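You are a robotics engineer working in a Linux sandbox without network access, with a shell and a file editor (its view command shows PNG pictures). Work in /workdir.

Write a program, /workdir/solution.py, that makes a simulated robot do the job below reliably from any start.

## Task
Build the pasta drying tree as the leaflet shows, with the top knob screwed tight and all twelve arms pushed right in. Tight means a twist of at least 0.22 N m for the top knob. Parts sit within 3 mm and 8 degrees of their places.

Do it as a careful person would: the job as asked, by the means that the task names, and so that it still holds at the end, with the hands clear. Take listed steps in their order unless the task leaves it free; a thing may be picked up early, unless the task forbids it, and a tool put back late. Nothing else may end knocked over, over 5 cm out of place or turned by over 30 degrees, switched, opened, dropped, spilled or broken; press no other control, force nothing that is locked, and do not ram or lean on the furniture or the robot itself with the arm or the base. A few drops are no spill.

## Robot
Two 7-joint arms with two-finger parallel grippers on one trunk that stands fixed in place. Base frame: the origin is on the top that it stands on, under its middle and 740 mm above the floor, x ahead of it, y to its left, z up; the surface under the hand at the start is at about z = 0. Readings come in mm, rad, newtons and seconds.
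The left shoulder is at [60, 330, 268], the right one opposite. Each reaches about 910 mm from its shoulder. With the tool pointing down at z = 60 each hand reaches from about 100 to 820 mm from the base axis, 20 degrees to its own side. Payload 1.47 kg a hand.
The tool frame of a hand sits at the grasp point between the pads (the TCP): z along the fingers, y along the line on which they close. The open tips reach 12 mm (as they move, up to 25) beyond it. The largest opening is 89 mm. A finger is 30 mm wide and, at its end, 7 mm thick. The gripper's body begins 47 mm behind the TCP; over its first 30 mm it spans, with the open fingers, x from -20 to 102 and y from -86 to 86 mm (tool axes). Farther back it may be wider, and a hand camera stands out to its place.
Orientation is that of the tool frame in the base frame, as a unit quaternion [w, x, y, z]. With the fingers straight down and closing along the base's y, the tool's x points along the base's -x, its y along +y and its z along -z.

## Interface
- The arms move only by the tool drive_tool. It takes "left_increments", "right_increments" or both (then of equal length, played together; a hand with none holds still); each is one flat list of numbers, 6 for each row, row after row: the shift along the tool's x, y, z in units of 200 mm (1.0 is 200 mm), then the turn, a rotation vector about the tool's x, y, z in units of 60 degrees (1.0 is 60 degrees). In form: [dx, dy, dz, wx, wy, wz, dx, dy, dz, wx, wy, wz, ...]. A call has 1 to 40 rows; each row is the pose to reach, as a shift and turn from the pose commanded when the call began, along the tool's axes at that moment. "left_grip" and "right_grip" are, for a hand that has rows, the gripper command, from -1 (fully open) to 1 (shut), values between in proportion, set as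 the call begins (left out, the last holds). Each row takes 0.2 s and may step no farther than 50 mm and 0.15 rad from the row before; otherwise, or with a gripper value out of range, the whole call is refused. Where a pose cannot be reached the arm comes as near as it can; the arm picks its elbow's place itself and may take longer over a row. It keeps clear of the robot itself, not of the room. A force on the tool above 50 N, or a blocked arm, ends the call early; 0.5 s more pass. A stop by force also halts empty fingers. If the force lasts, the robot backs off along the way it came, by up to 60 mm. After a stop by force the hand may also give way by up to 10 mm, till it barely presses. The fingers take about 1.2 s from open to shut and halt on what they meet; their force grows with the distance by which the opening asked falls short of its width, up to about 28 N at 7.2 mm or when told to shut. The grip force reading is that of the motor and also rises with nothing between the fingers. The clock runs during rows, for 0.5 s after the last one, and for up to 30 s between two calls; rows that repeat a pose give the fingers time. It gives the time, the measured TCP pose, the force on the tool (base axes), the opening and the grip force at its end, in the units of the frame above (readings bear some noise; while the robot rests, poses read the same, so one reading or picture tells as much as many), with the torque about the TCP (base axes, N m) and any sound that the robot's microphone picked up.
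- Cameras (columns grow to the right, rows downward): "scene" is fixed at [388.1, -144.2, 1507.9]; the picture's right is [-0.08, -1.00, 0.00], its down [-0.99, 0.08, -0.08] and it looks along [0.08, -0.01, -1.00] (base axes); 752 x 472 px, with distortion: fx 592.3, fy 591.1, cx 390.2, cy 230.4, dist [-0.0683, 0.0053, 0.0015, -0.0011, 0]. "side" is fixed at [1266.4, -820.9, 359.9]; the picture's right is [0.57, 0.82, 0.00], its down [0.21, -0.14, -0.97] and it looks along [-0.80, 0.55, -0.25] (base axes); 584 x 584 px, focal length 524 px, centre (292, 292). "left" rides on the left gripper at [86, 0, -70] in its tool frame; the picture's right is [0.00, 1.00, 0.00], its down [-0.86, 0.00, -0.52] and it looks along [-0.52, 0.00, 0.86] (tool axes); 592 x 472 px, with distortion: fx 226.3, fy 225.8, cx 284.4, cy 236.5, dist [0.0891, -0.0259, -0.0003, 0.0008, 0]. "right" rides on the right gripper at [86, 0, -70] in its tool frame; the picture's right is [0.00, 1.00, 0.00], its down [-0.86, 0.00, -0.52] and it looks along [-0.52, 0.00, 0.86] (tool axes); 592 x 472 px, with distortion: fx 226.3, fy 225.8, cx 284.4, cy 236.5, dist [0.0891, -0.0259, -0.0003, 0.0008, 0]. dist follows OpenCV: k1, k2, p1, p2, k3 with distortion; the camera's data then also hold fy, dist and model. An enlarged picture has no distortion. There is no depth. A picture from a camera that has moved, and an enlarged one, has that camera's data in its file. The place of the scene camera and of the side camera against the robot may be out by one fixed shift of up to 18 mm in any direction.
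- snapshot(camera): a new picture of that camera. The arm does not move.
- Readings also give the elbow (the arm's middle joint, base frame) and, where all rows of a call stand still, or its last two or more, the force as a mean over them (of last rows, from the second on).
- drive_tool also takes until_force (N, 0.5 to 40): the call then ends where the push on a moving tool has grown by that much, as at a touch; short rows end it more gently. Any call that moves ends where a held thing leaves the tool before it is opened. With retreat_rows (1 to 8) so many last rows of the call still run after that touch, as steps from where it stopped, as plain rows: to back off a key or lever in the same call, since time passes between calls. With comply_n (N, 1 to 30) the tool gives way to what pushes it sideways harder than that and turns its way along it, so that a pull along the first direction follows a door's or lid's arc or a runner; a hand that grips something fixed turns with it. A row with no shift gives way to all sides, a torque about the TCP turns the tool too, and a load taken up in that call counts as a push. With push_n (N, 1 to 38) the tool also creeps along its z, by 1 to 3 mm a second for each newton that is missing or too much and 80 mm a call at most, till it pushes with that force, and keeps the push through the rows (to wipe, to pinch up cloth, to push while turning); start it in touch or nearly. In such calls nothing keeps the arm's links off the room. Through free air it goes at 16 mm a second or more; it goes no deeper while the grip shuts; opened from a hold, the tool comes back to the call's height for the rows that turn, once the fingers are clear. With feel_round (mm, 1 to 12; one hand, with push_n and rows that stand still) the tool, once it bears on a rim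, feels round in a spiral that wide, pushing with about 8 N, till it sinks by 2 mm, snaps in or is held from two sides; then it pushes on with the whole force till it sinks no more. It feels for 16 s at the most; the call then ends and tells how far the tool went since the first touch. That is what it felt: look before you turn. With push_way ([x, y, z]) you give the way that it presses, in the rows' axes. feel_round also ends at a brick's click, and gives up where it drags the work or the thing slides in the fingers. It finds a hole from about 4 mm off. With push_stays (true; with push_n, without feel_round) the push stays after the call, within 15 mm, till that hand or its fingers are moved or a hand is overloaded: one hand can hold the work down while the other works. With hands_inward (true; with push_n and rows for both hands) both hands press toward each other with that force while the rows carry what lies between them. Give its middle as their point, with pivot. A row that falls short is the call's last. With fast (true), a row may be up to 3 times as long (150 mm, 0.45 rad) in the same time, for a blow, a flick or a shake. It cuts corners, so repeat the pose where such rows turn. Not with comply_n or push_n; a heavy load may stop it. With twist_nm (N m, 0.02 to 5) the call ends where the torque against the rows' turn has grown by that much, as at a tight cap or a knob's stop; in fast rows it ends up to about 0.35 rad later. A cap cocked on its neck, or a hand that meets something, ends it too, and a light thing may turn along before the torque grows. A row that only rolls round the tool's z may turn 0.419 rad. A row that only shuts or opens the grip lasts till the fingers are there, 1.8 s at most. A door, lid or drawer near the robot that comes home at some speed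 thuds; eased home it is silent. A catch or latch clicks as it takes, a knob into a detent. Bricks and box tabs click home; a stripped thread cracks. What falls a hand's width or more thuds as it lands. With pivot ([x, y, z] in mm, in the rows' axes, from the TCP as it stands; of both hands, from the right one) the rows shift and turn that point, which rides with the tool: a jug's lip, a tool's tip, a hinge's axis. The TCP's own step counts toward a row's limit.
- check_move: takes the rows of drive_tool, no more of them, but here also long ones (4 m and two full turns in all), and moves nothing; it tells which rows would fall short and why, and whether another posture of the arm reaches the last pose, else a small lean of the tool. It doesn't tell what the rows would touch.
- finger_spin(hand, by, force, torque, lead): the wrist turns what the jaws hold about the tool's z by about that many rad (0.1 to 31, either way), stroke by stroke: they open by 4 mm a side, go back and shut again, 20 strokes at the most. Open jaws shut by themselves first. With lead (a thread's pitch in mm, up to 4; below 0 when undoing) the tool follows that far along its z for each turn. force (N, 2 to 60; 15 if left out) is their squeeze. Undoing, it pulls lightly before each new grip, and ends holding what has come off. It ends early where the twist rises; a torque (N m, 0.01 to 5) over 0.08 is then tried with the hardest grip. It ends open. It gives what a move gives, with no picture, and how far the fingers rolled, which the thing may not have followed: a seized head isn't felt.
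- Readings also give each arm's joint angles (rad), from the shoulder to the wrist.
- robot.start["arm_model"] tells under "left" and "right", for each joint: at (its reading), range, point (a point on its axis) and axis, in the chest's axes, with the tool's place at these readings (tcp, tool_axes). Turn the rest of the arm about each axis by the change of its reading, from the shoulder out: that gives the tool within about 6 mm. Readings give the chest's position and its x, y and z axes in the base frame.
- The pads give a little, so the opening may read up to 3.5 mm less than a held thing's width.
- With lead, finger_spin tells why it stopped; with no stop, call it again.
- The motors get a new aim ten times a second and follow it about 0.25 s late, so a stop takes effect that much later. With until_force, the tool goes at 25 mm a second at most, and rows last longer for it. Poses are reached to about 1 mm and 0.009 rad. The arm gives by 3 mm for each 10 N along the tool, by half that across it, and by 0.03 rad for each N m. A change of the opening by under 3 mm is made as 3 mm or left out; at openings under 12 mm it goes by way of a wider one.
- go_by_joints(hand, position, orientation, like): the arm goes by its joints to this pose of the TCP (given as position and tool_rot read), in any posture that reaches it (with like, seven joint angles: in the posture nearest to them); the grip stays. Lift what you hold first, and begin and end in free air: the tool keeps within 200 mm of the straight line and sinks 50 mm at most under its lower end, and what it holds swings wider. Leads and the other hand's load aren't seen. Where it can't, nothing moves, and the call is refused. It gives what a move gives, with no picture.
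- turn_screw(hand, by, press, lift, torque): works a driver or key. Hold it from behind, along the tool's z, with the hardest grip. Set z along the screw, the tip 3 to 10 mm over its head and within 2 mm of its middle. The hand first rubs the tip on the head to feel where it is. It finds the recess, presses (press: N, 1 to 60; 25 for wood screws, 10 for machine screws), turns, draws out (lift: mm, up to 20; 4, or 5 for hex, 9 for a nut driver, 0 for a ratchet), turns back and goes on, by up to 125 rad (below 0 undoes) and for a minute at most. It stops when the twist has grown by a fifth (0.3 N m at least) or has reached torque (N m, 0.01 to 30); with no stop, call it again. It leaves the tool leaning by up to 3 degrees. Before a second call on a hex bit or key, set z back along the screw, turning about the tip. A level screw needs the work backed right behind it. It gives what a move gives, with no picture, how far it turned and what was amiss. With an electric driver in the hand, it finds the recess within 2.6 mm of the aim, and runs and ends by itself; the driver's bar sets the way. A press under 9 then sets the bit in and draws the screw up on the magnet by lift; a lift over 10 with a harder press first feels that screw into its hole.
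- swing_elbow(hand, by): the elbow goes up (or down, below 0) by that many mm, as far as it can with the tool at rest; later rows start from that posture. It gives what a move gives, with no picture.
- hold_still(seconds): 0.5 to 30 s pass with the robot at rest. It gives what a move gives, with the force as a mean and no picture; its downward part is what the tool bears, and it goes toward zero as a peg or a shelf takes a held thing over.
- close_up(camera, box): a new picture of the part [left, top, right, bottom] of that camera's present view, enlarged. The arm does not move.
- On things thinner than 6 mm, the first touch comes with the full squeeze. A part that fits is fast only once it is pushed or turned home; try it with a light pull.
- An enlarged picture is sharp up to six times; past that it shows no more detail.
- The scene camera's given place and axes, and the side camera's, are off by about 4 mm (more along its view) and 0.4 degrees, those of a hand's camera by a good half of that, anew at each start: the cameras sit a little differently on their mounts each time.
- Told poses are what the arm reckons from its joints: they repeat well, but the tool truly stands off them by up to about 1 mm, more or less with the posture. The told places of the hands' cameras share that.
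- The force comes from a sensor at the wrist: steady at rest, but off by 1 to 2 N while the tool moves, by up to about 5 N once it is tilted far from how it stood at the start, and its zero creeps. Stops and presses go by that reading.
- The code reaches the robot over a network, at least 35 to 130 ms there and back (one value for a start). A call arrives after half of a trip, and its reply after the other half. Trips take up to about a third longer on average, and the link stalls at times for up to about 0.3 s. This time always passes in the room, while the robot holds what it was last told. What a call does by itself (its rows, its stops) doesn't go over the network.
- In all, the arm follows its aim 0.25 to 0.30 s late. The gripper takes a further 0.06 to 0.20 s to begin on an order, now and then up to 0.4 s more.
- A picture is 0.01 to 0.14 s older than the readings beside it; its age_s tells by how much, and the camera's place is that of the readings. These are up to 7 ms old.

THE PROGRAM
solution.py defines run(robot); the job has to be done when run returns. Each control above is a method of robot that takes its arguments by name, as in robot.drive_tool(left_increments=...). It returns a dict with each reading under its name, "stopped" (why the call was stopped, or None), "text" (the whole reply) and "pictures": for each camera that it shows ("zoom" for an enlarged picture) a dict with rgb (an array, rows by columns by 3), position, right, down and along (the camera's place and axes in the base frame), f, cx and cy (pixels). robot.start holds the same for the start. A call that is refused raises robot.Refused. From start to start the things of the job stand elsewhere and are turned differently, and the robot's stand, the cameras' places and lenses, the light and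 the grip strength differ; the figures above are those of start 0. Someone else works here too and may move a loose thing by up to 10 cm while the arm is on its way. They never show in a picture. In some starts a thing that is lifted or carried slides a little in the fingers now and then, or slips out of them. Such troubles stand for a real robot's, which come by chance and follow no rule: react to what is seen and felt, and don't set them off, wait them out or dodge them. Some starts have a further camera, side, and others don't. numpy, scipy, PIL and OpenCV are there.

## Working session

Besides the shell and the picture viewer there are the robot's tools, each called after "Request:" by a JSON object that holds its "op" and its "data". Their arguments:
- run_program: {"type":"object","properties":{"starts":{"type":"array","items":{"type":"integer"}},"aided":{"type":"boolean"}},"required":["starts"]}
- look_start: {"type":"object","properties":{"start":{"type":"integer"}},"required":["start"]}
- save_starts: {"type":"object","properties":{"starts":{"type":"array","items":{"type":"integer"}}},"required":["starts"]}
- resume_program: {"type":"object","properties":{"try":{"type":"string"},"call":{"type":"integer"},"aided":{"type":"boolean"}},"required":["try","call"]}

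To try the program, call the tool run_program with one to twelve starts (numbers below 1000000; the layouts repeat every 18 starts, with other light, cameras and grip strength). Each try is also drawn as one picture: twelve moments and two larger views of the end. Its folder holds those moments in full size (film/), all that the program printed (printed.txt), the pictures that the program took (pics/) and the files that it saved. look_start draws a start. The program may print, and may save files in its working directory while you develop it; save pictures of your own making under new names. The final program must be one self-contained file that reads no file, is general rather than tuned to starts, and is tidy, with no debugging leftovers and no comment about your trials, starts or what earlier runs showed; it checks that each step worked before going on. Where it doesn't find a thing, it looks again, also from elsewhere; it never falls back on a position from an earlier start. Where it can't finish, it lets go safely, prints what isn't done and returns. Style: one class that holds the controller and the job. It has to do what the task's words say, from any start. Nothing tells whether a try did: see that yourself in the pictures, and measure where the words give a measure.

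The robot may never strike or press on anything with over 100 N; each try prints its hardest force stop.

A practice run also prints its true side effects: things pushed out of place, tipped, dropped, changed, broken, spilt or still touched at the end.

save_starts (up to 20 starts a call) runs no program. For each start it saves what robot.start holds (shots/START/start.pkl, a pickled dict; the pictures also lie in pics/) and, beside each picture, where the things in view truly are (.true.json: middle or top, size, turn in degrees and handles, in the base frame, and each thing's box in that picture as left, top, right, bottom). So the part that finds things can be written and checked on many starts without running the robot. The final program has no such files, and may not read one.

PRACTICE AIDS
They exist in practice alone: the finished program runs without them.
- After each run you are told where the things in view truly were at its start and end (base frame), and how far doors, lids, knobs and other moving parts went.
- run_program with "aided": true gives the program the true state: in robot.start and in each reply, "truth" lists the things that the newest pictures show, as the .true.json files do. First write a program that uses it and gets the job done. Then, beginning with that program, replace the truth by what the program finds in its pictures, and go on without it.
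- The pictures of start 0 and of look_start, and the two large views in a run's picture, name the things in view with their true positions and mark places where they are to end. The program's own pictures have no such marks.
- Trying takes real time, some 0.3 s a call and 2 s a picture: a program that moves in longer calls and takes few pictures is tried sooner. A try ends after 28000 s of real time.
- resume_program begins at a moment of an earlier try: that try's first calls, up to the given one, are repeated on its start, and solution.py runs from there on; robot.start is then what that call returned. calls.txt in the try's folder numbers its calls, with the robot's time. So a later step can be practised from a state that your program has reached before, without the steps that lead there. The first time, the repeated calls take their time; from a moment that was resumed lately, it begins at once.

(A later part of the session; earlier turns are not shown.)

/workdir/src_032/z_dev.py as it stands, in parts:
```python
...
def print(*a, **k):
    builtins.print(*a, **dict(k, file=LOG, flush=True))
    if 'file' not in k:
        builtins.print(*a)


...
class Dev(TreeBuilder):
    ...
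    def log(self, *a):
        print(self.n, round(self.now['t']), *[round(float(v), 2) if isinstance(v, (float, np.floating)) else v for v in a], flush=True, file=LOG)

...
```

```bash
cd /workdir; awk '$1>=643 && $1<=700' runs/032_start91/log.txt | cut -c1-220; echo ...;  awk '$1>=905 && $1<=925' runs/032_start91/log.txt | cut -c1-220
```

```text
645 1002     10 [-0.2 -0.2 32.4  0.2  1.3 33.5] [-0.2  0.1  0.3  0.2 -0.   0.1] [0. 0. 0. 0. 0. 0.]
646 1003     10 [-0.2 -0.2 32.4  0.1  0.1 32.1] [-0.2  0.1  0.3  0.2 -0.   0.1] [ 0.   0.   0.   0.5  0.3 -0.4]
647 1004     10 [ 0.1  0.3 30.4  0.1 -0.2 30.6] [ 0.2 -0.3 -0.1 -0.3 -0.  -0.2] [ 0.   0.   0.1  0.2 -0.1 -0.1]
648 1005     10 [-0.1  0.1 28.4 -0.1 -0.2 28.5] [ 0.1  0.1 -0.1 -0.2 -0.  -0.3] [-0.1 -0.2  0.6  0.1  0.  -0.3]
649 1006     10 [-0.4  0.6 26.6  0.1  0.1 25.9] [ 0.1  0.1 -0.1  0.2 -0.   0. ] [-0.1  0.1  1.7  0.1 -0.5 -0. ]
649 1006 tap 0 0 ['left', 'right'] 58.0 52.58
649 1006     18 [-0.4  0.6 26.6  0.1  0.1 25.9] [ 0.1  0.1 -0.1  0.2 -0.   0. ] [-0.1  0.1  1.7  0.1 -0.5 -0. ]
650 1007     18 [-0.1  0.1 27.9 -0.6  0.2 24.7] [-0.3 -0.1  0.3  0.   0.1  0.1] [-0.6  0.2  2.9 -0.4  0.7  2.9]
651 1008     18 [-0.6  0.1 28.2  0.3 -0.  24.2] [-0.4  0.2 -0.4  0.   0.2 -0.1] [-0.6  0.2  7.8 -0.9  1.5  7.3]
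652 1009     18 [-0.8  0.3 28.6  1.4 -0.4 23.9] [-0.4  0.3 -0.  -0.1  0.2  0. ] [-0.4 -0.5 12.  -1.1  2.1 11.4]
653 1010     18 [-0.7  0.3 28.7  1.7 -0.6 23.8] [-0.2  0.4 -0.2 -0.3  0.1 -0. ] [-0.7 -0.2 15.6 -1.4  2.1 15.1]
654 1011     18 [-0.2  0.1 28.7  1.2 -1.2 23.2] [-0.2  0.3 -0.2 -0.4 -0.2 -0.1] [-0.8 -0.3 17.9 -1.1  2.4 17.4]
654 1011     -3 [-0.2  0.1 28.7  1.2 -1.2 23.2] [-0.2  0.3 -0.2 -0.4 -0.2 -0.1] [-0.8 -0.3 17.9 -1.1  2.4 17.4]
655 1012     -3 [ 0.6  0.1 28.5  0.2 -1.4 23.8] [ 0.3 -0.2  0.  -0.3 -0.3  0.1] [-0.3  0.2 11.1  0.6  0.6  9.6]
656 1013     -3 [ 1.4  0.2 28.3 -1.3 -1.1 24. ] [ 0.7 -0.6  0.1 -0.1 -0.2 -0.1] [ 0.3  0.3  4.   1.3 -2.1  2.8]
657 1014     -3 [ 0.6 -0.9 30.6 -2.4  0.1 25.6] [ 0.1 -0.2  0.1  0.   0.2 -0.1] [ 0.   0.1  0.1  0.5 -3.3 -1.7]
658 1015     -3 [ 0.5 -0.1 32.  -1.   1.2 25.2] [ 0.1 -0.2  0.1  0.1  0.4 -0.1] [ 0.1  0.2 -0.  -0.2 -2.3 -1.1]
659 1016     -3 [-0.1 -0.2 34.  -0.1  1.6 26.8] [ 0.1 -0.2  0.1  0.4 -0.1  0.1] [ 0.1  0.   0.1 -0.2 -1.2 -1.5]
660 1017     -3 [-0.6 -0.5 35.4  0.3  1.7 27. ] [-0.   0.3  0.1  0.5 -0.3  0.1] [ 0.   0.   0.   0.1 -0.6 -1.3]
661 1018     -3 [-0.6  0.3 37.2 -0.2  1.2 28.5] [-0.   0.3  0.1  0.3  0.2  0.3] [-0.1  0.   0.   0.3  1.5 -1.3]
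662 1019     -3 [ 0.6  0.1 38.6 -0.7  0.6 29.4] [-0.  -0.3  0.2  0.3  0.3 -0. ] [ 0.   0.1  0.   0.7  2.4 -1.5]
663 1020     -3 [-0.2  0.6 40.7  1.1 -0.  30. ] [ 0.4  0.3 -0.3 -0.1 -0.2  0.1] [ 0.1  0.1 -0.   0.1  1.5 -1.3]
664 1021     -3 [ 0.2 -0.4 43.1  0.3 -0.6 30.6] [-0.  -0.3  0.2 -0.3 -0.3  0.1] [ 0.2 -0.1  0.1  0.6  1.  -0.9]
664 1021 entered ['left', 'right'] 51.95 [17.94 17.35]
666 1024     10 [-0.6 -0.7 32.2 -1.2 -0.8 33.5] [-0.4  0.3 -0.4 -0.2  0.4 -0. ] [0. 0. 0. 0. 0. 0.]
667 1025     10 [-0.1 -0.1 29.9  0.5 -0.1 31.5] [-0.   0.3  0.1 -0.2 -0.1  0. ] [-0.1  0.   0.2  0.3  0.1  0.1]
668 1026     10 [-0.2  0.3 28.4  0.7 -0.2 29.9] [-0.  -0.3 -0.  -0.2 -0.1  0. ] [-0.   0.4  1.6  0.2  0.3  1.4]
669 1027     10 [ 0.5  0.2 28.5  1.3  0.1 29.3] [-0.3 -0.2  0.1 -0.2 -0.3 -0. ] [0.3 0.  5.4 0.1 1.  5.6]
670 1028     10 [ 0.   0.4 28.8  2.  -0.3 29.2] [ 0.   0.6 -0.   0.2 -0.  -0.5] [ 0.6  0.  10.   0.1  1.6 10.3]
670 1028 tap 0 2.3 ['left', 'right'] 52.75 58.0
670 1028     0 [ 0.   0.4 28.8  2.  -0.3 29.2] [ 0.   0.6 -0.   0.2 -0.  -0.5] [ 0.6  0.  10.   0.1  1.6 10.3]
671 1029     0 [-0.7 -0.5 27.3 -2.5 -0.1 28.4] [ 0.1 -0.1  0.   0.2  0.4  0.3] [-0.3  0.6 -0.1 -0.1 -0.1  0.2]
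673 1031     10 [-0.1  0.4 32.8 -0.1  0.2 34.1] [ 0.1  0.   0.1 -0.1  0.1 -0.1] [0. 0. 0. 0. 0. 0.]
674 1032     10 [ 0.5  0.2 30.8 -0.7  0.1 31.4] [ 0.1  0.   0.1 -0.1  0.1 -0.1] [-0.1  0.   0.1 -0.2 -0.4  0.3]
675 1033     10 [-0.2  0.2 28.8  0.6  0.4 29. ] [ 0.1  0.   0.1  0.2 -0.2  0.2] [ 0.   0.2  0.5 -0.5  0.1  0.5]
676 1034     10 [ 0.3  0.4 28.4  1.5  1.3 28.7] [-0.1  0.   0.   0.3 -0.4  0.1] [-0.4  0.   3.6 -0.9  1.3  4. ]
677 1035     10 [ 0.2  0.5 28.6  2.4  0.5 28.2] [-0.4 -0.1 -0.3  0.1 -0.1 -0.1] [ 0.3  0.3  7.7 -0.6  2.4  7.9]
678 1036     10 [-0.   0.4 25.6 -0.2 -0.4 25.4] [ 0.2 -0.2 -0.1  0.1 -0.1 -0.2] [0.6 1.5 5.5 0.1 1.1 4.6]
679 1037     10 [-0.2  0.  26.   0.3 -0.6 25. ] [-0.3  0.1 -0.3 -0.2  0.3 -0. ] [-0.   0.4  9.5 -0.8  2.2  9.1]
679 1037 tap 0 -2.3 ['left', 'right'] 52.75 51.04
679 1037     0 [-0.2  0.  26.   0.3 -0.6 25. ] [-0.3  0.1 -0.3 -0.2  0.3 -0. ] [-0.   0.4  9.5 -0.8  2.2  9.1]
680 1038     0 [ 0.4 -0.6 25.4 -1.5 -0.8 25.8] [ 0.1 -0.2  0.  -0.2 -0.1  0.2] [ 0.5  0.3  1.4  1.1 -0.1  1. ]
681 1039     0 [ 0.3 -0.8 25.6 -1.4 -0.6 25.6] [ 0.  -0.2 -0.1 -0.3  0.3 -0. ] [-0.2  0.   0.9 -0.2 -1.6  0.2]
683 1042     10 [-0.3 -0.1 32.8 -2.8 -0.8 31. ] [-0.1  0.3  0.1 -0.1  0.4  0.1] [0. 0. 0. 0. 0. 0.]
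684 1043     10 [-0.3 -0.1 32.8 -2.1 -0.6 30.9] [-0.1  0.3  0.1 -0.1  0.6 -0. ] [ 0.  -0.1  0.  -0.8 -0.1  0.3]
685 1044     10 [-0.1  0.2 32.8 -0.6  0.1 30.2] [ 0.1  0.1 -0.1  0.1  0.  -0.4] [-0.3  0.2 -0.3 -0.9  0.   1.1]
686 1045     10 [ 0.5 -0.2 29.8 -0.1  0.8 29.3] [ 0.1  0.1 -0.1  0.1 -0.1 -0.1] [-0.1  0.1  0.1 -0.9  0.5  2.1]
687 1046     10 [-0.3  0.9 28.   0.2  0.7 29.5] [ 0.1  0.1 -0.1  0.3 -0.2  0.1] [-0.1  0.   0.1 -0.7  1.4  2.2]
688 1047     10 [-0.3 -0.3 26.6  0.   0.6 29.8] [ 0.1  0.1 -0.1  0.2  0.  -0. ] [-0.1  0.   0.1 -0.9  1.2  1.3]
689 1048     10 [-0.2  0.2 23.7  0.5  0.2 28.7] [-0.1  0.1  0.1 -0.2 -0.1  0.2] [ 0.4 -0.2  0.6 -1.   2.4  3.6]
690 1049     10 [-0.4 -0.6 21.6  0.4 -0.3 29.6] [-0.2  0.1  0.2 -0.1 -0.1  0.4] [-0.4  0.7  1.5 -0.9  1.4  2.8]
691 1050     10 [-0.  -0.6 21.3  0.4 -0.4 29.8] [-0.2 -0.2 -0.1  0.1  0.1 -0. ] [-1.2 -0.9  4.2 -1.4  1.9  5.9]
692 1051     10 [-1.  -0.2 21.1  1.7 -0.6 29.9] [-0.5  0.2  0.  -0.1 -0.  -0.2] [-0.2 -1.   8.5 -1.4  2.1 10.2]
693 1052     10 [-0.1 -0.1 20.6  1.2 -0.7 30.4] [-0.1  0.1  0.2 -0.1 -0.2 -0.1] [-0.6 -2.   8.8 -1.3  2.  10.4]
694 1053     10 [ 0.6  0.1 20.1  1.  -0.7 30.9] [-0.  -0.   0.2 -0.1 -0.2 -0.1] [-0.3 -1.6  8.8 -1.   2.1 10. ]
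695 1054     10 [ 1.4  0.2 19.4  0.8 -0.7 31.6] [-0.  -0.2  0.3 -0.3 -0.2  0.1] [ 0.9 -1.   9.9 -0.1  1.1 10.7]
695 1054 tap 2 1.2 ['left', 'right'] 52.75 50.98
695 1054     0 [ 1.4  0.2 19.4  0.8 -0.7 31.6] [-0.  -0.2  0.3 -0.3 -0.2  0.1] [ 0.9 -1.   9.9 -0.1  1.1 10.7]
696 1055     0 [ 0.8  0.6 19.  -0.4  0.  31.9] [ 0.5 -0.3 -0.4  0.1 -0.   0.1] [ 1.  -0.2  2.9  0.8 -0.2  3.1]
697 1056     0 [-1.1 -0.1 19.4 -1.9  0.8 32.6] [ 0.3  0.1 -0.1  0.1  0.3 -0. ] [-0.1  0.1  0.   0.6 -0.8  0.5]
699 1059     10 [ 0.2  0.6 33.2  1.5  2.4 32.6] [ 0.3  0.1 -0.1  0.4 -0.1  0.1] [0. 0. 0. 0. 0. 0.]
700 1060     10 [ 1.   0.5 33.2  1.1  2.4 32.7] [ 0.3 -0.4 -0.   0.4 -0.1  0.1] [-0.1 -0.1  0.1  0.6  1.1  0.1]
...
905 1275     10 [-0.1 -0.3 23.7  0.4 -1.6 27.9] [-0.2  0.3 -0.  -0.3 -0.1 -0. ] [-0.1  0.1  4.4 -0.4 -0.6  5.2]
906 1276     10 [ 0.  -0.1 23.3  0.7 -2.  28.1] [-0.1  0.  -0.  -0.2  0.1  0.1] [-0.  -1.   7.6  0.1 -1.5  8.9]
907 1278     10 [-0.2  0.2 23.1  0.9 -2.1 28.5] [-0.3 -0.  -0.  -0.3 -0.1  0. ] [ 0.6 -1.  10.1  0.4 -2.1 10.3]
907 1278 tap 4 0 ['left', 'right'] 52.75 51.57
907 1278     0 [-0.2  0.2 23.1  0.9 -2.1 28.5] [-0.3 -0.  -0.  -0.3 -0.1  0. ] [ 0.6 -1.  10.1  0.4 -2.1 10.3]
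908 1278     0 [ 0.7  0.3 22.5 -0.3 -1.5 28.7] [ 0.4 -0.3  0.1 -0.3 -0.3  0.2] [ 0.8  0.3  3.6  1.9 -6.5  3.1]
909 1280     0 [ 0.4  0.3 23.3 -1.   1.1 29. ] [ 0.4 -0.3  0.1 -0.1 -0.1  0.3] [ 0.1  0.2  0.1  1.  -4.7  0.2]
911 1282     10 [ 0.3 -0.6 33.1  0.8  0.2 32.7] [-0.3  0.2  0.  -0.  -0.1 -0.1] [0. 0. 0. 0. 0. 0.]
912 1283     10 [-0.6 -0.6 30.9  1.   0.2 31.4] [-0.3  0.2  0.   0.2 -0.1 -0.1] [ 0.   0.1  0.  -0.4  1.3  1.5]
913 1284     10 [-0.8  0.1 28.7 -0.1  0.2 30.9] [ 0.1  0.2 -0.2  0.1 -0.2 -0.1] [ 0.1  0.2  0.1 -0.3  0.   1.1]
914 1285     10 [ 1.2  0.2 26.4 -0.3  0.3 29.5] [ 0.1 -0.3 -0.3 -0.1  0.2  0. ] [ 0.1  0.1 -0.  -0.   1.2  1.4]
915 1286     10 [-1.  -0.5 24.3 -0.6  0.1 29.7] [-0.3  0.3  0.1  0.   0.3 -0. ] [0.  0.  0.  0.  1.6 1.2]
916 1287     10 [ 0.1  0.2 24.4 -0.3  0.2 28.2] [ 0.1 -0.3  0.4  0.1 -0.  -0.2] [-0.   0.1 -0.1 -0.3  1.7  2. ]
917 1288     10 [-0.2  0.1 22.7  0.2 -0.4 28.5] [ 0.   0.3 -0.3 -0.  -0.1 -0.1] [-0.1 -0.1  1.6 -0.6  1.5  2.6]
918 1290     10 [ 0.2 -0.1 22.1 -0.1 -0.3 28.9] [-0.1  0.  -0.   0.   0.  -0.1] [-0.4 -0.6  5.  -1.   1.   5.8]
919 1290     10 [-0.6 -0.3 22.4  1.2 -0.9 28.6] [-0.5  0.2 -0.1 -0.1 -0.2 -0.1] [-0.5 -1.4  8.7 -1.1  1.5  9.9]
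920 1292     10 [-0.3 -0.1 22.1  1.2 -1.  29. ] [-0.2  0.3  0.2 -0.1 -0.1  0.1] [-1.  -1.7  9.4 -1.4  2.  10.8]
920 1292 tap -4 0 ['left', 'right'] 52.75 51.15
920 1292     0 [-0.3 -0.1 22.1  1.2 -1.  29. ] [-0.2  0.3  0.2 -0.1 -0.1  0.1] [-1.  -1.7  9.4 -1.4  2.  10.8]
921 1292     0 [ 1.1  0.3 21.2 -0.5 -0.3 30.2] [ 0.5 -0.4  0.1 -0.2 -0.5  0.2] [ 0.5  0.2  3.1  0.6 -2.4  3.1]
922 1294     0 [ 0.5  1.  21.6 -1.2  0.7 30.5] [ 0.6 -0.4  0.1  0.   0.1  0.1] [ 0.1  0.1 -0.1  0.2 -2.  -0.1]
924 1297 == push in 8 arms cpu 78 real 2199 mem 345
924 1297 pair 7 -92 0.71
924 1297 face 7 1.63
```

```bash
cd /workdir; for s in 91 93 95 97 99 102 104 106 107; do echo "== $s"; grep -E " tap | entered |face |Could not push.*hole" runs/032_start$s/log.txt | awk '{ if ($3=="tap") {printf "[%s,%s %s %s] ", $4,$5,$(NF-1),$NF} else if ($3=="entered") {$1="";$2="";$3=""; printf "E%s | ",$0} else if ($3=="face") {printf "\n%s hole %s: ",$1,$4} else printf "FAIL"}' | cut -c1-700; echo; done
```

```text
== 91

364 hole 3: [0,0 58.0 49.59] E   [] 45.17 [17.9 18.1] | 
497 hole 5: [0,0 58.0 50.52] E   [] 44.67 [18. 17.8] | 
628 hole 7: [0,0 58.0 52.58] E   ['left', 'right'] 51.95 [17.94 17.35] | [0,2.3 52.75 58.0] [0,-2.3 52.75 51.04] [2,1.2 52.75 50.98] [-2,1.2 52.75 51.12] [0,4.6 52.75 50.99] [2,-1.2 52.75 51.05] [-2,-1.2 52.75 51.32] [2,3.5 52.75 51.28] [-2,3.5 52.75 51.3] [0,-4.6 52.75 51.51] [2,-3.5 52.75 51.78] [-2,-3.5 52.75 51.36] [0,6.9 52.75 51.75] [4,0 52.75 51.57] [-4,0 52.75 51.15] FAIL
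924 hole 7: 
930 hole 7: 
937 hole 7: 
944 hole 7: 
950 hole 7: 
956 hole 7: 
962 hole 7: 
968 hole 7: 

== 93

355 hole 11: [0,0 58.0 49.64] E   [] 37.85 [17.27 16.67] | 
468 hole 1: [0,0 58.0 51.07] E   [] 45.9 [18.08 17.56] | 
608 hole 9: [0,0 58.0 51.15] E   [] 35.59 [11.24 12.73] | 
744 hole 10: [0,0 58.0 50.23] E   [] 45.56 [18.9 17.76] | 
868 hole 8: [0,0 58.0 52.76] E   [] 37.51 [16.8 16. ] | 

== 95

350 hole 3: [0,0 58.0 53.12] E   ['left'] 43.14 [19.89 18.55] | [0,2.3 43.94 43.09] [0,-2.3 43.94 43.29] [2,1.2 43.94 43.23] [-2,1.2 43.94 43.22] [0,4.6 43.94 38.25] E   [] 27.8 [11.54 12.7 ] | 
540 hole 5: 
563 hole 5: [0,0 58.0 53.0] E   ['left'] 43.96 [19.06 17.09] | [0,2.3 44.76 43.31] [0,-2.3 44.76 43.61] [2,1.2 44.76 43.25] [-2,1.2 44.76 43.38] [0,4.6 44.76 43.28] [2,-1.2 44.76 43.07] [-2,-1.2 44.76 43.6] [2,3.5 44.76 43.82] [-2,3.5 44.76 38.03] E   [] 36.93 [18.81 18.06] | 
791 hole 7: [0,0 58.0 51.79] E   [] 46.98 [17.54 17.68] | 
901 hole 6: [0,0 58.0 52.36] E   [] 37.31 [17.12 16.76] | 
1074 hole 8: [0,0 58.0 52.8] E   ['left', 'right'] 35.92 [0.9 0.3] | [0,2.3 41.0 58.0] [0,-2.3 41.0 57.62] [2,1.2 41.0 57.08] [-2,1.2 41.0 56.7] [0,4.6 41.0 58.06] [2,-1.2 41.0 57.63] [-2,-1.2 41.0 34.41] E   ['left', 'right'] 34.41 [3.45 3.53] | [2,3.5 41.0 57.93] [-2,3.5 41.0 57.45] [0,-4.6 41.0 57.69] [2,-3.5 41.0 57.72] [-2,-3.5 41.0 58.06] [0,6.9 41.0 58.3] [4,0 41.0 58.15] [-4,0 41.0 35.21] E   ['left', 'right'] 35.21 [6.81 6.21] | FAIL
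1266 hole 8: [0,0 58.0 49.11] E   ['left', 'right'] 36.78 [-0.02 0.12] | [0,2.3 41.0 42.05] [0,-2.3 41.0 42.23] [2,1.2 41.0 41.83] [-2,1.2 41.0 57.73] [0,4.6 41.0 42.36] [2,-1.2 41.0 42.19] [-2,-1.2 41.0 42.35] [2,3.5 41.0 42.22] [-2,3.5 41.0 42.11] [0,-4.6 41.0 43.29] [2,-3.5 41.0 57.25] [-2,-3.5 41.0 57.04] [0,6.9 41.0 57.62] [4,0 41.0 42.84] [-4,0 41.0 57.13] FAIL
1523 hole 8: [0,0 58.0 52.26] E   ['left', 'right'] 35.8 [ 0.11 -0.3 ] | [0,2.3 41.0 42.68] [0,-2.3 41.0 42.8] [2,1.2 41.0 42.4] [-2,1.2 41.0 49.4] [0,4.6 41.0 42.63] [2,-1.2 41.0 44.55] [-2,-1.2 41.0 42.56] [2,3.5 41.0 42.47] [-2,3.5 41.0 43.67] [0,-4.6 41.0 56.98] [2,-3.5 41.0 46.45] [-2,-3.5 41.0 42.31] [0,6.9 41.0 42.96] [4,0 41.0 43.85] [-4,0 41.0 42.56] FAIL
1886 hole 8: [0,0 58.0 52.23] E   ['left', 'right'] 36.18 [-0.06 -0.34] | [0,2.3 41.0 57.23] [0,-2.3 41.0 41.71] [2,1.2 41.0 41.64] [-2,1.2 41.0 56.47] [0,4.6 41.0 47.09] [2,-1.2 41.0 41.87] [-2,-1.2 41.0 57.14] [2,3.5 41.0 57.38] [-2,3.5 41.0 57.03] [0,-4.6 41.0 57.28] [2,-3.5 41.0 57.09] [-2,-3.5 41.0 57.43] [0,6.9 41.0 57.03] [4,0 41.0 56.44] [-4,0 41.0 55.99] FAIL
2111 hole 8: [0,0 58.0 49.47] E   ['left', 'right'] 32.41 [-0.9 -0.56] | [0,2.3 41.0 57.79] [0,-2.3 41.0 57.52] [2,1.2 41.0 56.67] [-2,1.2 41.0 41.92] [0,4.6 41.0 46.6] [2,-1.2 41.0 57.35] [-2,-1.2 41.0 57.09] [2,3.5 41.0 57.13] [-2,3.5 41.0 57.16] [0,-4.6 41.0 57.12] [2,-3.5 41.0 57.12] [-2,-3.5 41.0 57.24] [0,6.9 41.0 57.69] [4,0 41.0 55.81] [-4,0 41.0 57.25] FAIL
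2286 hole 8: [0,0 58.0 49.08] E   ['left', 'right'] 37.55 [ 0.25 -0.09] | [0,2.3 41.0 58.39] [0,-2.3 41.0 57.95] [2,1.2 41.0 57.72] [-2,1.2 41.0 43.03] [0,4.6 41.0 48.82] [2,-1.2 41.0 43.76] [-2,-1.2 41.0 42.79] [2,3.5 41.0 57.73] [-2,3.5 41.0 43.84] [0,-4.6 41.0 43.12] [2,-3.5 41.0 43.0] [-2,-3.5 41.0 43.07] [0,6.9 41.0 49.5] [4,0 41.0 42.59] [-4,0 41.0 57.31] FAIL
2542 hole 8: [0,0 58.0 52.71] E   ['left', 'right'] 36.35 [0.24 0.18] | [0,2.3 41.0 57.94] [0,-2.3 41.0 42.71] [2,1.2 41.0 32.19] E   ['left', 'right'] 32.19 [-0.02 -0.13] | [-2,1.2 41.0 57.78] [0,4.6 41.0 58.04] [2,-1.2 41.0 57.76] [-2,-1.2 41.0 57.6] [2,3.5 41.0 57.34] [-2,3.5 41.0 57.79] [0,-4.6 41.0 57.62] [2,-3.5 41.0 57.45] [-2,-3.5 41.0 57.58] [0,6.9 41.0 57.75] [4,0 41.0 57.3] [-4,0 41.0 57.39] FAIL
2716 hole 8: [0,0 58.0 47.9] E   ['left', 'right'] 43.45 [19.37 17.69] | [0,2.3 44.25 58.7] [0,-2.3 44.25 57.91] [2,1.2 44.25 57.94] [-2,1.2 44.25 43.19] [0,4.6 44.25 42.52] [2,-1.2 44.25 42.68] [-2,-1.2 44.25 58.38] [2,3.5 44.25 44.79] [-2,3.5 44.25 58.0] [0,-4.6 44.25 57.81] [2,-3.5 44.25 42.22] [-2,-3.5 44.25 58.1] [0,6.9 44.25 58.52] [4,0 44.25 57.13] [-4,0 44.25 57.99] FAIL
2935 hole 8: [0,0 58.0 52.8] E   ['left', 'right'] 36.58 [0.07 0.41] | [0,2.3 41.0 57.96] [0,-2.3 41.0 58.06] [2,1.2 41.0 32.1] E   ['left', 'right'] 32.1 [1.06 1.1 ] | [-2,1.2 41.0 57.62] [0,4.6 41.0 58.29] [2,-1.2 41.0 32.86] E   ['left', 'right'] 32.86 [-0.46 -0.46] | [-2,-1.2 41.0 57.46] [2,3.5 41.0 58.1] [-2,3.5 41.0 57.95] [0,-4.6 41.0 57.95] [2,-3.5 41.0 57.88] [-2,-3.5 41.0 58.14] [0,6.9 41.0 58.18] [4,0 41.0 56.64] [-4,0 41.0 57.37] FAIL

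== 97

327 hole 1: [0,0 58.0 51.54] E   [] 37.17 [14.07 13.45] | 
437 hole 11: [0,0 58.0 50.85] E   [] 37.4 [16.5 16.5] | 
559 hole 9: [0,0 58.0 49.83] E   [] 45.52 [17.66 17.06] | 
656 hole 10: [0,0 58.0 50.2] E   [] 45.24 [18.17 17.29] | 
766 hole 8: [0,0 58.0 48.64] E   [] 46.0 [18.4 17.45] | 
908 hole 6: [0,0 58.0 52.42] E   [] 45.83 [17.49 17.19] | 

== 99

432 hole 11: [0,0 58.0 49.07] E   [] 47.0 [18.93 18.28] | 
541 hole 9: [0,0 58.0 48.9] E   [] 38.69 [17.1 18.21] | 
654 hole 7: [0,0 58.0 52.56] E   [] 36.4 [12.82 14.5 ] | 
749 hole 8: [0,0 58.0 51.46] E   [] 46.7 [18.66 18.03] | 
918 hole 6: [0,0 58.0 52.7] E   ['left'] 52.26 [18.66 17.68] | [0,2.3 53.06 52.11] [0,-2.3 53.06 52.26] [2,1.2 53.06 51.96] [-2,1.2 53.06 52.1] [0,4.6 53.06 51.3] [2,-1.2 53.06 51.74] [-2,-1.2 53.06 52.05] [2,3.5 53.06 45.7] E   [] 44.55 [17.89 18.23] | 
1154 hole 4: [0,0 58.0 50.25] E   [] 36.27 [14.43 12.33] | 

== 102

338 hole 1: [0,0 58.0 52.98] E   [] 45.85 [17.35 17.15] | 
452 hole 3: [0,0 58.0 51.94] E   [] 37.46 [17.4 18.21] | 
578 hole 5: [0,0 58.0 51.87] E   [] 35.29 [15.22 15.21] | 
694 hole 6: [0,0 58.0 52.43] E   [] 36.49 [17.13 15.93] | 
867 hole 8: [0,0 58.0 52.92] E   [] 37.88 [12.09 11.79] | 
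1066 hole 10: [0,0 58.0 52.4] E   ['left', 'right'] 36.47 [0.88 0.79] | [0,2.3 41.0 36.4] E   [] 36.4 [10.99 9.39] | 

== 104

312 hole 1: 
335 hole 1: [0,0 58.0 52.84] E   [] 45.32 [18.17 17.32] | 
448 hole 3: [0,0 58.0 49.26] E   [] 44.57 [17.39 17.29] | 
619 hole 5: [0,0 58.0 52.82] E   [] 37.13 [10.66 12.3 ] | 
735 hole 6: [0,0 58.0 50.75] E   ['right'] 50.59 [17.68 17.55] | [0,2.3 51.39 51.16] [0,-2.3 51.39 50.53] [2,1.2 51.39 50.5] [-2,1.2 51.39 50.25] [0,4.6 51.39 50.71] [2,-1.2 51.39 50.05] [-2,-1.2 51.39 50.16] [2,3.5 51.39 50.24] [-2,3.5 51.39 50.31] [0,-4.6 51.39 50.41] [2,-3.5 51.39 50.12] [-2,-3.5 51.39 44.37] E   [] 43.86 [18.02 18.16] | 
1018 hole 4: [0,0 58.0 52.83] E   [] 37.23 [15.5 14.16] | 
1149 hole 2: [0,0 58.0 50.96] E   ['left', 'right'] 36.8 [3.11 1.91] | [0,2.3 41.0 52.49] [0,-2.3 41.0 52.69] [2,1.2 41.0 43.35] [-2,1.2 41.0 57.83] [0,4.6 41.0 58.16] [2,-1.2 41.0 57.86] [-2,-1.2 41.0 57.84] [2,3.5 41.0 57.7] [-2,3.5 41.0 57.7] [0,-4.6 41.0 58.12] [2,-3.5 41.0 58.16] [-2,-3.5 41.0 58.02] [0,6.9 41.0 58.08] [4,0 41.0 57.33] [-4,0 41.0 57.78] FAIL
1342 hole 2: [0,0 58.0 49.91] E   ['left', 'right'] 43.75 [18.42 17.15] | [0,2.3 44.55 52.94] [0,-2.3 44.55 53.26] [2,1.2 44.55 38.94] E   [] 37.9 [5.61 4.35] | 
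1508 hole 2: 

== 106

311 hole 1: [0,0 58.0 52.3] E   [] 37.1 [16.21 14.34] | 
451 hole 3: [0,0 58.0 49.19] E   [] 45.46 [17.16 17.08] | 
568 hole 5: [0,0 58.0 53.47] E   ['right'] 44.21 [17.41 19.41] | [0,2.3 45.01 39.88] E   [] 38.09 [18.09 18.09] | 
721 hole 6: [0,0 58.0 53.29] E   ['right'] 52.9 [17.2 17.89] | [0,2.3 53.7 53.35] [0,-2.3 53.7 52.62] [2,1.2 53.7 52.98] [-2,1.2 53.7 48.32] E   [] 43.14 [17.72 17.1 ] | 
891 hole 8: [0,0 58.0 51.4] E   [] 36.68 [15.1 16. ] | 
1036 hole 10: [0,0 58.0 48.91] E   [] 45.09 [17.8 18.08] | 

== 107

343 hole 3: [0,0 58.0 53.18] E   ['left'] 52.87 [20.5 18.2] | [0,2.3 53.67 46.57] E   [] 27.96 [17.88 17.16] | 
518 hole 5: [0,0 58.0 48.91] E   [] 44.21 [17.44 17.02] | 
680 hole 7: [0,0 58.0 49.7] E   [] 37.08 [17.1 18.77] | 
840 hole 8: [0,0 58.0 52.83] E   [] 36.19 [14.77 12.87] | 
1003 hole 10: [0,0 58.0 49.25] E   [] 37.19 [17.24 16.4 ] | 
1150 hole 0: [0,0 58.0 51.98] E   ['left'] 51.58 [20.23 18.8 ] | [0,2.3 52.38 51.89] [0,-2.3 52.38 52.18] [2,1.2 52.38 51.96] [-2,1.2 52.38 45.24] E   [] 45.58 [18.48 18.38] | 
```

```bash
cd /workdir; cat > tmp/t43.py <<'E'
import sys,re
import numpy as np
for s in sys.argv[1:]:
    print('==',s)
    L=open(f'runs/{s}/log.txt').read().split('\n'); cur=None
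    for l in L:
        w=l.split()
        if len(w)>3 and w[2]=='face':
            if cur: print(cur)
            cur=f'{w[0]} h{w[3]}:'; taps=0; on=True
        m=re.match(r'(\d+) \d+ {5}(-?\d+) \[(.*?)\] \[(.*?)\] \[(.*?)\]',l)
        if m and cur and on:
            p=np.array(m[3].split(),float); f=np.array(m[5].split(),float)
            if len(p)==6 and int(m[2]) in(10,18,30) and p[2]+p[5]<54: 
                t=f' {p[2]+p[5]:.0f}:{min(f[2],f[5]):.0f}'
                if not cur.endswith(t): cur+=t
        if len(w)>3 and w[2]=='entered':
            cur+=' E'+''.join(x[2] for x in w[3:5] if 'left' in x or 'right' in x).replace('e','l').replace('i','r')
            if w[3]!='[]': on=False
        if len(w)>3 and w[2]=='pressed' and cur: cur+=' P'+w[-3]
    print(cur)
E
python3 tmp/t43.py 032_start{93,95,97,99,102,104,106,107} | cut -c1-250
```

```text
== 032_start93
355 h11: 54:-0 50:-0 47:2 47:7 46:11 46:15 45:16 42:15 41:17 40:17 39:16 38:17 E 38:-4 38:-3 38:2 38:6 38:10 38:14 37:18 37:22 31:20 29:20 26:21 26:24 25:26 15:22 P22.99
468 h1: 54:-0 51:2 47:3 47:8 47:12 47:15 46:18 E 46:-3 46:2 46:7 45:10 45:14 45:18 42:18 38:17 36:19 35:21 31:22 27:22 26:26 25:27 22:28 P23.39
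608 h9: 53:-0 51:3 45:1 45:5 45:9 43:12 40:12 36:11 E 36:-3 36:-2 36:3 36:7 36:10 36:14 35:18 35:22 34:24 29:24 26:23 26:28 24:28 P23.74
744 h10: 50:2 45:0 45:5 46:9 45:14 46:18 E 45:-4 45:-3 45:3 45:8 45:12 45:16 44:20 43:23 41:24 36:23 32:23 30:25 27:26 22:27 P22.49
868 h8: 53:0 51:2 45:2 46:6 46:12 44:15 42:15 39:15 38:16 E 38:-4 38:-3 38:2 38:6 38:10 38:14 36:16 35:18 34:21 31:22 28:22 26:24 25:27 13:18 P22.19
== 032_start95
350 h3: 53:-0 53:4 53:8 53:9 53:12 51:15 50:15 48:14 45:15 45:16 44:16 43:17 43:16 43:19 El E P22.88
540 h5:
563 h5: 53:1 53:4 53:9 52:12 49:12 45:12 44:15 44:16 44:17 El E P24.29 P24.44
791 h7: 52:0 48:1 47:5 47:10 47:13 47:17 47:18 E 47:-5 47:-3 47:2 47:6 46:9 46:13 46:17 45:19 41:19 38:20 33:20 30:20 28:23 27:27 25:28 23:28 P22.39
901 h6: 52:0 51:4 46:4 46:9 45:12 42:13 38:13 37:17 E 37:-3 37:-0 37:0 37:5 37:9 37:14 37:18 36:22 34:24 32:24 27:24 26:26 16:18 P22.22
1074 h8: 53:-0 49:-0 44:-0 40:-0 36:0 Elr Elr Elr
1266 h8: 49:0 46:1 42:-0 37:-0 Elr
1523 h8: 52:0 48:0 45:1 43:1 41:2 36:-0 Elr
1886 h8: 52:-0 48:-0 44:-0 40:-0 36:-0 Elr
2111 h8: 54:-0 50:-0 45:0 43:0 42:2 41:4 32:-1 Elr
2286 h8: 54:0 49:-0 45:0 42:1 38:-0 Elr
2542 h8: 53:0 49:0 45:0 41:0 36:0 Elr Elr
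2716 h8: 53:0 48:0 44:0 44:3 44:5 43:8 43:12 43:16 43:17 44:18 Elr
2935 h8: 53:-0 49:0 44:-0 40:-0 37:0 Elr Elr Elr
== 032_start97
327 h1: 54:1 52:3 47:3 47:7 47:11 43:11 42:13 37:14 E 37:-4 37:-3 37:-2 38:4 37:8 37:11 36:13 34:16 32:16 28:16 27:20 27:23 27:27 25:27 23:28 P22.52
437 h11: 54:0 51:1 50:3 45:3 45:8 45:10 45:15 44:16 42:17 42:16 40:16 39:16 37:16 E 37:-3 38:-4 38:-3 37:1 37:5 37:8 37:12 37:15 36:17 35:19 34:23 32:25 30:26 27:25 24:26 P[36.21
559 h9: 53:-0 50:-0 46:1 46:6 46:9 46:13 46:17 E 45:-4 45:-3 46:-3 46:2 46:6 45:10 45:13 45:16 42:17 38:17 34:17 32:18 28:17 26:20 26:24 26:27 18:23 P21.64
656 h10: 54:-0 50:1 45:0 46:6 45:10 45:15 45:17 E 45:-5 45:-4 45:-2 45:3 45:7 45:11 45:15 44:20 41:19 38:20 36:22 33:24 29:24 26:26 23:28 P22.78
766 h8: 49:0 46:0 46:6 46:9 46:14 46:17 E 46:-4 48:-0 46:3 46:7 46:11 45:15 45:19 45:23 44:26 40:24 36:24 34:25 32:26 29:27 27:28 24:28 P21.86
908 h6: 52:-0 51:2 46:3 46:6 46:10 46:13 46:17 E 46:-4 49:-1 49:0 46:2 46:6 46:10 46:15 46:18 43:19 39:20 36:20 36:23 35:26 34:27 30:26 27:28 25:27 22:27 P21.94
== 032_start99
432 h11: 53:-0 49:-0 47:3 48:8 47:12 47:15 47:18 E 47:-4 47:-3 47:-2 47:4 47:7 47:10 46:15 46:19 46:22 42:21 40:22 38:24 35:25 31:26 26:25 23:26 P23.32
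541 h9: 54:0 49:-0 47:3 47:8 47:11 47:15 45:15 42:16 41:16 39:16 39:17 E 38:-3 39:-3 39:-0 39:3 38:8 38:13 38:16 37:18 37:22 36:25 32:26 28:26 25:28 23:28 P23.36
654 h7: 53:0 48:0 46:2 46:7 45:12 43:13 40:13 36:13 E 36:-3 36:-2 36:-0 36:2 36:6 36:9 36:14 36:18 36:21 36:24 33:27 31:27 28:27 25:27 22:28 P23.15
749 h8: 54:-0 52:2 47:3 47:7 47:11 47:15 47:18 E 46:-4 47:-3 46:2 47:6 47:10 46:14 46:18 46:22 45:26 42:26 39:26 36:27 33:27 30:28 28:28 26:28 24:28 P22.56
918 h6: 54:0 53:3 52:6 52:10 52:13 52:17 52:18 El E P23.29
1154 h4: 53:0 50:2 46:1 46:5 46:9 44:12 40:12 36:12 E 36:-3 36:-2 36:3 36:8 36:12 35:14 30:14 27:14 26:18 26:22 26:26 24:28 P22.0
== 032_start102
338 h1: 53:-0 49:-0 47:3 47:7 47:11 46:14 46:17 E 46:-4 46:-3 46:-2 46:2 46:7 46:10 46:14 45:18 45:22 44:24 42:26 32:20 28:20 26:23 26:26 24:27 P23.4
452 h3: 52:0 51:2 47:3 47:8 47:11 46:14 44:16 42:16 41:16 39:17 38:16 37:17 E 37:-4 37:-3 38:-1 38:1 38:5 37:7 37:11 37:16 36:19 34:20 31:20 27:20 27:24 26:28 24:28 P23.41
578 h5: 52:-0 48:0 46:3 46:7 46:11 44:12 40:13 38:15 35:15 E 35:-3 35:-2 35:3 35:8 34:12 34:16 33:18 31:21 30:24 27:23 24:24 P23.29
694 h6: 52:-0 48:0 47:2 47:8 46:11 46:15 43:16 42:16 39:15 36:16 E 36:-4 37:-3 37:3 36:7 36:12 36:16 36:19 36:22 35:26 28:23 28:27 25:28 23:28 P29.22 P28.03 P27.26 P23.23
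867 h8: 53:0 48:0 45:2 45:6 45:10 42:12 38:12 E 38:-6 38:-5 38:-3 38:2 38:6 38:11 38:15 37:17 33:18 31:20 27:20 26:23 25:27 24:28 18:24 P22.62
1066 h10: 52:0 48:0 44:0 42:0 38:1 36:1 Elr E P22.7
== 032_start104
312 h1:
335 h1: 53:-0 49:-0 47:2 47:7 47:12 46:15 45:17 E 45:-5 45:-2 45:2 45:7 45:10 45:14 44:17 41:17 39:19 37:20 36:23 35:26 32:27 28:27 25:27 22:28 P22.68
448 h3: 49:-0 46:3 46:7 46:11 46:15 45:16 45:17 E 44:-4 44:-3 44:-1 44:2 44:7 44:10 44:14 43:17 40:17 36:16 36:21 36:24 33:26 30:28 28:27 25:27 22:27 P21.93
619 h5: 53:-0 52:2 47:3 47:7 47:10 42:11 40:11 37:11 E 37:-4 37:-3 37:-1 37:3 37:8 36:12 35:14 31:14 28:14 28:18 28:22 28:25 26:27 18:21 P22.76
735 h6: 51:3 51:8 51:12 51:18 Er E P22.21
1018 h4: 53:0 49:0 46:3 46:8 46:12 44:13 40:14 37:14 E 37:-4 37:-3 38:3 37:8 37:13 36:17 32:16 28:16 27:20 27:24 21:23 P23.71
1149 h2: 51:2 44:-0 41:0 40:1 37:2 Elr
1342 h2: 54:0 50:0 46:0 44:0 44:3 44:7 44:11 44:16 44:17 Elr E P27.53 P26.83 P26.94 P26.82
1508 h2: P25.56 P23.24
== 032_start106
311 h1: 52:-0 48:0 47:4 47:9 47:12 45:13 43:14 39:14 37:14 E 38:-4 38:-3 37:-2 37:-1 37:3 37:6 37:10 37:13 37:17 37:20 37:24 36:26 33:27 30:27 27:26 24:27 P23.22
451 h3: 54:-0 49:-0 47:1 47:7 47:10 46:14 46:17 E 45:-3 45:-1 46:3 45:7 45:11 45:14 44:16 42:18 37:17 34:17 30:19 27:19 27:23 27:26 18:23 P23.14
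568 h5: 54:4 54:8 54:9 54:10 53:13 49:13 47:13 44:13 44:16 44:17 Er E P22.55
721 h6: 53:4 53:9 53:10 53:14 53:17 Er E P21.7
891 h8: 54:-0 51:2 47:2 47:7 47:11 46:13 44:14 40:14 37:15 E 37:-4 37:-3 36:-2 37:2 36:7 36:12 36:15 36:18 36:22 35:26 33:26 30:27 27:26 20:24 P21.79
1036 h10: 54:0 49:0 47:3 46:7 46:12 46:15 45:18 E 45:-4 45:-3 45:-2 45:2 45:7 45:10 44:15 44:19 44:22 42:24 41:26 35:24 32:24 29:27 25:26 15:20 P23.25
== 032_start107
343 h3: 54:1 53:5 53:10 53:14 53:18 El E P22.86
518 h5: 53:0 49:0 46:4 46:8 46:14 46:17 44:17 E 44:-4 44:2 44:7 44:14 43:18 40:18 36:17 36:20 32:21 27:22 26:23 26:27 24:28 P23.28
680 h7: 50:-0 47:4 47:9 47:13 46:17 45:16 43:16 41:16 39:15 38:16 37:17 E 37:-6 37:-4 37:-3 38:1 37:6 37:11 37:16 37:20 36:24 32:24 29:26 23:22 P23.18
840 h8: 53:0 48:0 46:3 46:9 45:12 41:11 38:12 36:13 E 36:-3 36:-2 36:2 36:8 36:12 35:17 33:18 29:19 26:18 26:23 25:28 23:28 P22.21
1003 h10: 54:0 49:-0 46:1 46:7 46:14 45:16 43:16 41:16 40:16 37:16 E 37:-3 38:0 37:6 37:12 37:16 35:20 35:23 33:26 26:22 25:25 22:27 P23.81
1150 h0: 52:4 52:7 52:12 52:16 52:19 El E P[37.29
```

```bash
cd /workdir; awk '$1>=1066 && $1<=1125' runs/032_start102/log.txt | cut -c1-200
```

```text
1066 1533 face 10 0.93
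1079 1564   hold left arm 0.89 0.88 [ 0.9   0.1  -0.04  0.21 -0.85  0.  ] tip [ 0.06 -0.11  1.  ] 
1080 1564   hold right arm 0.72 0.81 [-0.    0.04 -0.85 -0.48 -0.12  0.  ] tip [-0.12  0.52 -0.71] 
1080 1564   locate left [-0.24 -0.6  -0.19] [ 0.55 -0.29 -1.41] [0.93 0.34 0.44 0.05 0.27 0.   0.3  0.45 0.84 0.91 0.91 0.91]
1080 1564   locate right [ 0.22  0.32 -0.33] [ 0.18 -0.61 -1.11] [0.84 0.38 0.92 0.37 0.   0.71 0.2  0.3  0.92 0.92 0.81 0.72]
1080 1564   locate left [ 0.04 -0.05 -0.12] [ 0.25 -0.08  0.44] [0.89 0.91]
1080 1564   locate right [-0.12 -0.04 -0.31] [-0.24 -0.39 -0.37] [0.87 0.72]
1083 1569     10 [ 1.   0.5 33.   0.1 -0.1 33. ] [ 0.3 -0.4  0.4  0.  -0.1 -0.3] [0. 0. 0. 0. 0. 0.]
1084 1570     10 [ 0.9 -0.4 30.9  0.6  0.6 30.7] [-0.3 -0.5  0.1  0.   0.   0.1] [-0.5  0.  -0.  -0.1 -0.5  0.3]
1085 1571     10 [-0.1  0.4 28.2  0.  -0.5 28.6] [ 0.2  0.3  0.   0.1 -0.   0.2] [-0.2 -0.2  0.1  0.  -0.2  0. ]
1086 1572     10 [-1.1  0.5 26.1  0.2  0.6 26.3] [ 0.3  0.4 -0.  -0.1  0.1 -0.3] [-0.4  0.5  0.5  0.1 -0.1  0.4]
1086 1572 tap 0 0 ['left', 'right'] 58.0 52.4
1086 1572     18 [-1.1  0.5 26.1  0.2  0.6 26.3] [ 0.3  0.4 -0.  -0.1  0.1 -0.3] [-0.4  0.5  0.5  0.1 -0.1  0.4]
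1087 1574     18 [ 0.4  0.5 23.7 -0.2  0.4 24.6] [-0.2 -0.1  0.1  0.2  0.  -0.2] [-0.2  0.2  0.3 -0.1  1.8  0.9]
1088 1575     18 [ 0.1  0.7 21.9  0.2 -0.3 22.4] [-0.1 -0.1  0.  -0.   0.   0.4] [-0.5  2.   1.5 -0.3  0.1  0.4]
1089 1576     18 [ 0.4  0.5 21.6 -0.9 -0.4 20.7] [ 0.1 -0.1  0.  -0.2  0.2 -0.2] [-0.6  2.1  1.1  0.1  0.3  0.1]
1090 1577     18 [ 0.1  0.1 20.4 -0.5 -0.5 18. ] [ 0.  -0.3  0.  -0.2  0.2 -0.2] [-0.2  3.1  1.9 -0.1 -0.4  0.6]
1091 1578     18 [-0.2 -0.7 20.7  0.2 -0.3 15.8] [-0.1 -0.1  0.2 -0.1 -0.1  0.3] [-1.   0.7  0.9 -1.2 -0.4  0.8]
1091 1578     -3 [-0.2 -0.7 20.7  0.2 -0.3 15.8] [-0.1 -0.1  0.2 -0.1 -0.1  0.3] [-1.   0.7  0.9 -1.2 -0.4  0.8]
1092 1579     -3 [ 0.  -1.2 22.5  0.3  0.2 17.6] [-0.2  0.4 -0.1 -0.1 -0.2  0.3] [-0.1 -0.2 -0.1 -0.5 -0.3 -0.2]
1093 1580     -3 [-0.5 -1.  23.8  0.5 -0.2 19.1] [-0.2 -0.  -0.2 -0.2 -0.2 -0.2] [-0.3 -2.  -0.7 -0.7 -0.2 -0.2]
1094 1581     -3 [ 0.2 -0.9 25.2 -0.1  0.7 20.9] [-0.3 -0.1 -0.3  0.3 -0.1 -0.4] [-0.8 -2.1 -1.5 -0.7  0.1  0.1]
1095 1582     -3 [ 0.2 -0.7 25.9  0.   0.1 22. ] [-0.1 -0.   0.   0.  -0.   0.3] [-0.7 -1.9 -1.2 -0.2  0.6  0.2]
1096 1583     -3 [ 0.3 -0.2 26.5  0.5  0.1 24.2] [-0.1 -0.   0.  -0.1  0.1 -0.2] [-1.1 -2.3 -0.9 -0.3 -0.4  0.3]
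1097 1584     -3 [-0.2  0.4 27.6  0.1  0.  26.6] [ 0.2 -0.2  0.1  0.   0.1  0.3] [-0.2 -1.3 -1.1  0.1 -0.3  0.3]
1098 1585     -3 [ 0.1  0.9 29.4 -0.9 -0.2 27.8] [ 0.2 -0.   0.1  0.   0.1  0.3] [-0.4 -0.2 -0.   0.3 -0.1  0.1]
1099 1586     -3 [ 0.7  0.7 31.2 -0.4 -0.4 29.6] [ 0.2 -0.   0.1 -0.2  0.2 -0.2] [ 0.2  0.2 -0.1  0.1  0.  -0.2]
1099 1586 entered ['left', 'right'] 36.47 [0.88 0.79]
1101 1589     10 [-0.7  0.1 32.1  0.3  0.3 32.9] [ 0.1  0.4 -0.   0.3 -0.3 -0.1] [0. 0. 0. 0. 0. 0.]
1102 1590     10 [-0.5 -0.4 30.4  0.5 -0.  30.6] [-0.1 -0.1  0.   0.3 -0.3 -0.1] [ 0.4  0.   0.2  0.3  0.2 -0.1]
1103 1591     10 [ 0.  -0.6 29.1  0.2  0.3 28.4] [-0.1 -0.1  0.  -0.2  0.3  0.1] [ 0.   0.  -0.1  0.2  0.1  0. ]
1104 1592     10 [ 0.4 -1.1 26.2 -0.4 -0.7 27. ] [-0.2 -0.1  0.  -0.1  0.2  0.1] [ 0.4 -1.5  0.8 -0.2  0.3  0.9]
1105 1593     10 [-0.3 -0.9 25.8 -0.1 -0.3 26. ] [-0.3 -0.2  0.1 -0.3 -0.2  0. ] [ 1.1 -1.8  4.1  0.6 -1.1  4.6]
1106 1594     10 [-1.   0.5 22.  -0.2 -0.4 22.4] [ 0.1  0.6 -0.2 -0.   0.2 -0.3] [-0.2 -1.2  1.4 -0.6 -2.4  0.7]
1107 1595     10 [-0.6  0.9 20.5 -0.2 -0.6 20.3] [ 0.1  0.2 -0.1 -0.1  0.2 -0.3] [-1.  -0.5  2.3 -1.3 -2.8  1.1]
1108 1596     10 [-0.1  0.7 20.   0.  -0.  18.6] [ 0.   0.1 -0.2 -0.  -0.2  0.1] [-0.8  0.   3.7 -0.8 -3.7  2.3]
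1109 1598     10 [-0.7  0.7 19.4  0.5  1.  17.2] [ 0.3 -0.   0.2  0.1 -0.3  0.1] [-0.7  0.8  5.6 -0.6 -2.   4.4]
1110 1598     10 [-1.2  0.7 19.3  0.8  1.3 17.1] [ 0.3  0.1  0.2 -0.1  0.1  0.3] [-0.6  1.8  9.3 -0.7 -0.3  8.1]
1111 1600     10 [-1.   0.4 19.7  0.6  1.1 16.7] [ 0.1  0.2 -0.1  0.1 -0.2 -0.1] [-0.8  1.7 11.  -1.3  0.4  9.4]
1111 1600 tap 0 2.3 ['left', 'right'] 41.0 36.4
1111 1600     18 [-1.   0.4 19.7  0.6  1.1 16.7] [ 0.1  0.2 -0.1  0.1 -0.2 -0.1] [-0.8  1.7 11.  -1.3  0.4  9.4]
1111 1600     -3 [-1.   0.4 19.7  0.6  1.1 16.7] [ 0.1  0.2 -0.1  0.1 -0.2 -0.1] [-0.8  1.7 11.  -1.3  0.4  9.4]
1112 1601     -3 [ 0.3  0.7 20.  -0.5  1.1 16.3] [ 0.2  0.1 -0.4  0.6  0.2 -0.1] [-1.8  0.9  3.5 -1.5  2.1  2.5]
1113 1602     -3 [ 2.   0.4 21.8 -0.9  0.8 17.8] [ 0.2 -0.2  0.1  0.6  0.3  0.1] [-1.2  1.3 -1.2 -0.8  2.5 -1.8]
1114 1603     -3 [ 1.1 -0.1 22.3 -0.1 -0.2 18. ] [ 0.3 -0.1  0.3  0.1 -0.  -0.1] [-1.1  1.7 -2.2 -0.9  3.4 -2.5]
1114 1603 entered [] 36.4 [10.99  9.39]
1114 1603     30 [ 1.1 -0.1 22.3 -0.1 -0.2 18. ] [ 0.3 -0.1  0.3  0.1 -0.  -0.1] [-1.1  1.7 -2.2 -0.9  3.4 -2.5]
1115 1604     30 [ 0.4 -0.4 21.9  0.7 -1.3 19.3] [-0.1 -0.3  0.  -0.4 -0.2 -0. ] [0.8 2.1 1.2 0.3 1.5 0.2]
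1116 1605     30 [ 0.3 -0.5 21.2  0.2 -1.4 18.4] [-0.2 -0.3  0.1 -0.4 -0.2 -0. ] [0.6 1.4 1.2 0.3 0.6 0.1]
1117 1606     30 [ 0.7 -0.6 20.4 -0.2 -0.9 17.1] [-0.4 -0.3 -0.1 -0.5 -0.   0.3] [ 0.4  0.8  2.5  0.5 -1.3  0.6]
1118 1607     30 [-0.  -0.8 20.8  0.6 -0.8 15.2] [-0.1  0.1 -0.  -0.2 -0.2  0.1] [ 0.5 -0.6  2.7  0.6 -1.4  1.9]
1119 1608     30 [-0.5 -0.3 21.1 -0.2 -0.4 15.3] [-0.1 -0.1  0.  -0.5 -0.1  0.1] [ 2.1  0.5  8.   2.2 -3.5  7.2]
1120 1609     30 [-1.4 -1.  21.3  0.8  0.3 14.4] [-0.2  0.2  0.1 -0.2 -0.3 -0.1] [ 1.9  1.1 11.9  1.3 -2.2 11.4]
1121 1610     30 [-1.6 -0.9 21.3  0.9  0.2 14.4] [-0.4  0.3  0.1 -0.3 -0.6  0.1] [ 2.5  1.5 16.4  2.3 -2.7 15.6]
1122 1611     30 [-2.  -0.8 21.8  0.9  0.5 14. ] [-0.1 -0.1  0.  -0.3 -0.4 -0. ] [ 1.8  0.9 19.9  1.8 -3.5 19.6]
1123 1612     30 [-1.9 -0.7 21.5  0.9  0.6 14.3] [-0.2  0.2 -0.  -0.1 -0.3  0. ] [ 2.   0.9 23.1  2.  -2.6 22.8]
1124 1614     30 [-1.9 -1.2 21.1  0.3  0.6 13.6] [-0.3  0.3  0.  -0.2 -0.4  0.1] [ 2.1  1.4 27.4  2.1 -2.4 26.2]
1125 1615     30 [-1.3 -1.6 20.7 -0.3  0.8 12.4] [-0.7  0.4  0.2 -0.1  0.2  0.1] [ 1.8  0.6 28.1  1.7 -0.8 27.7]
```

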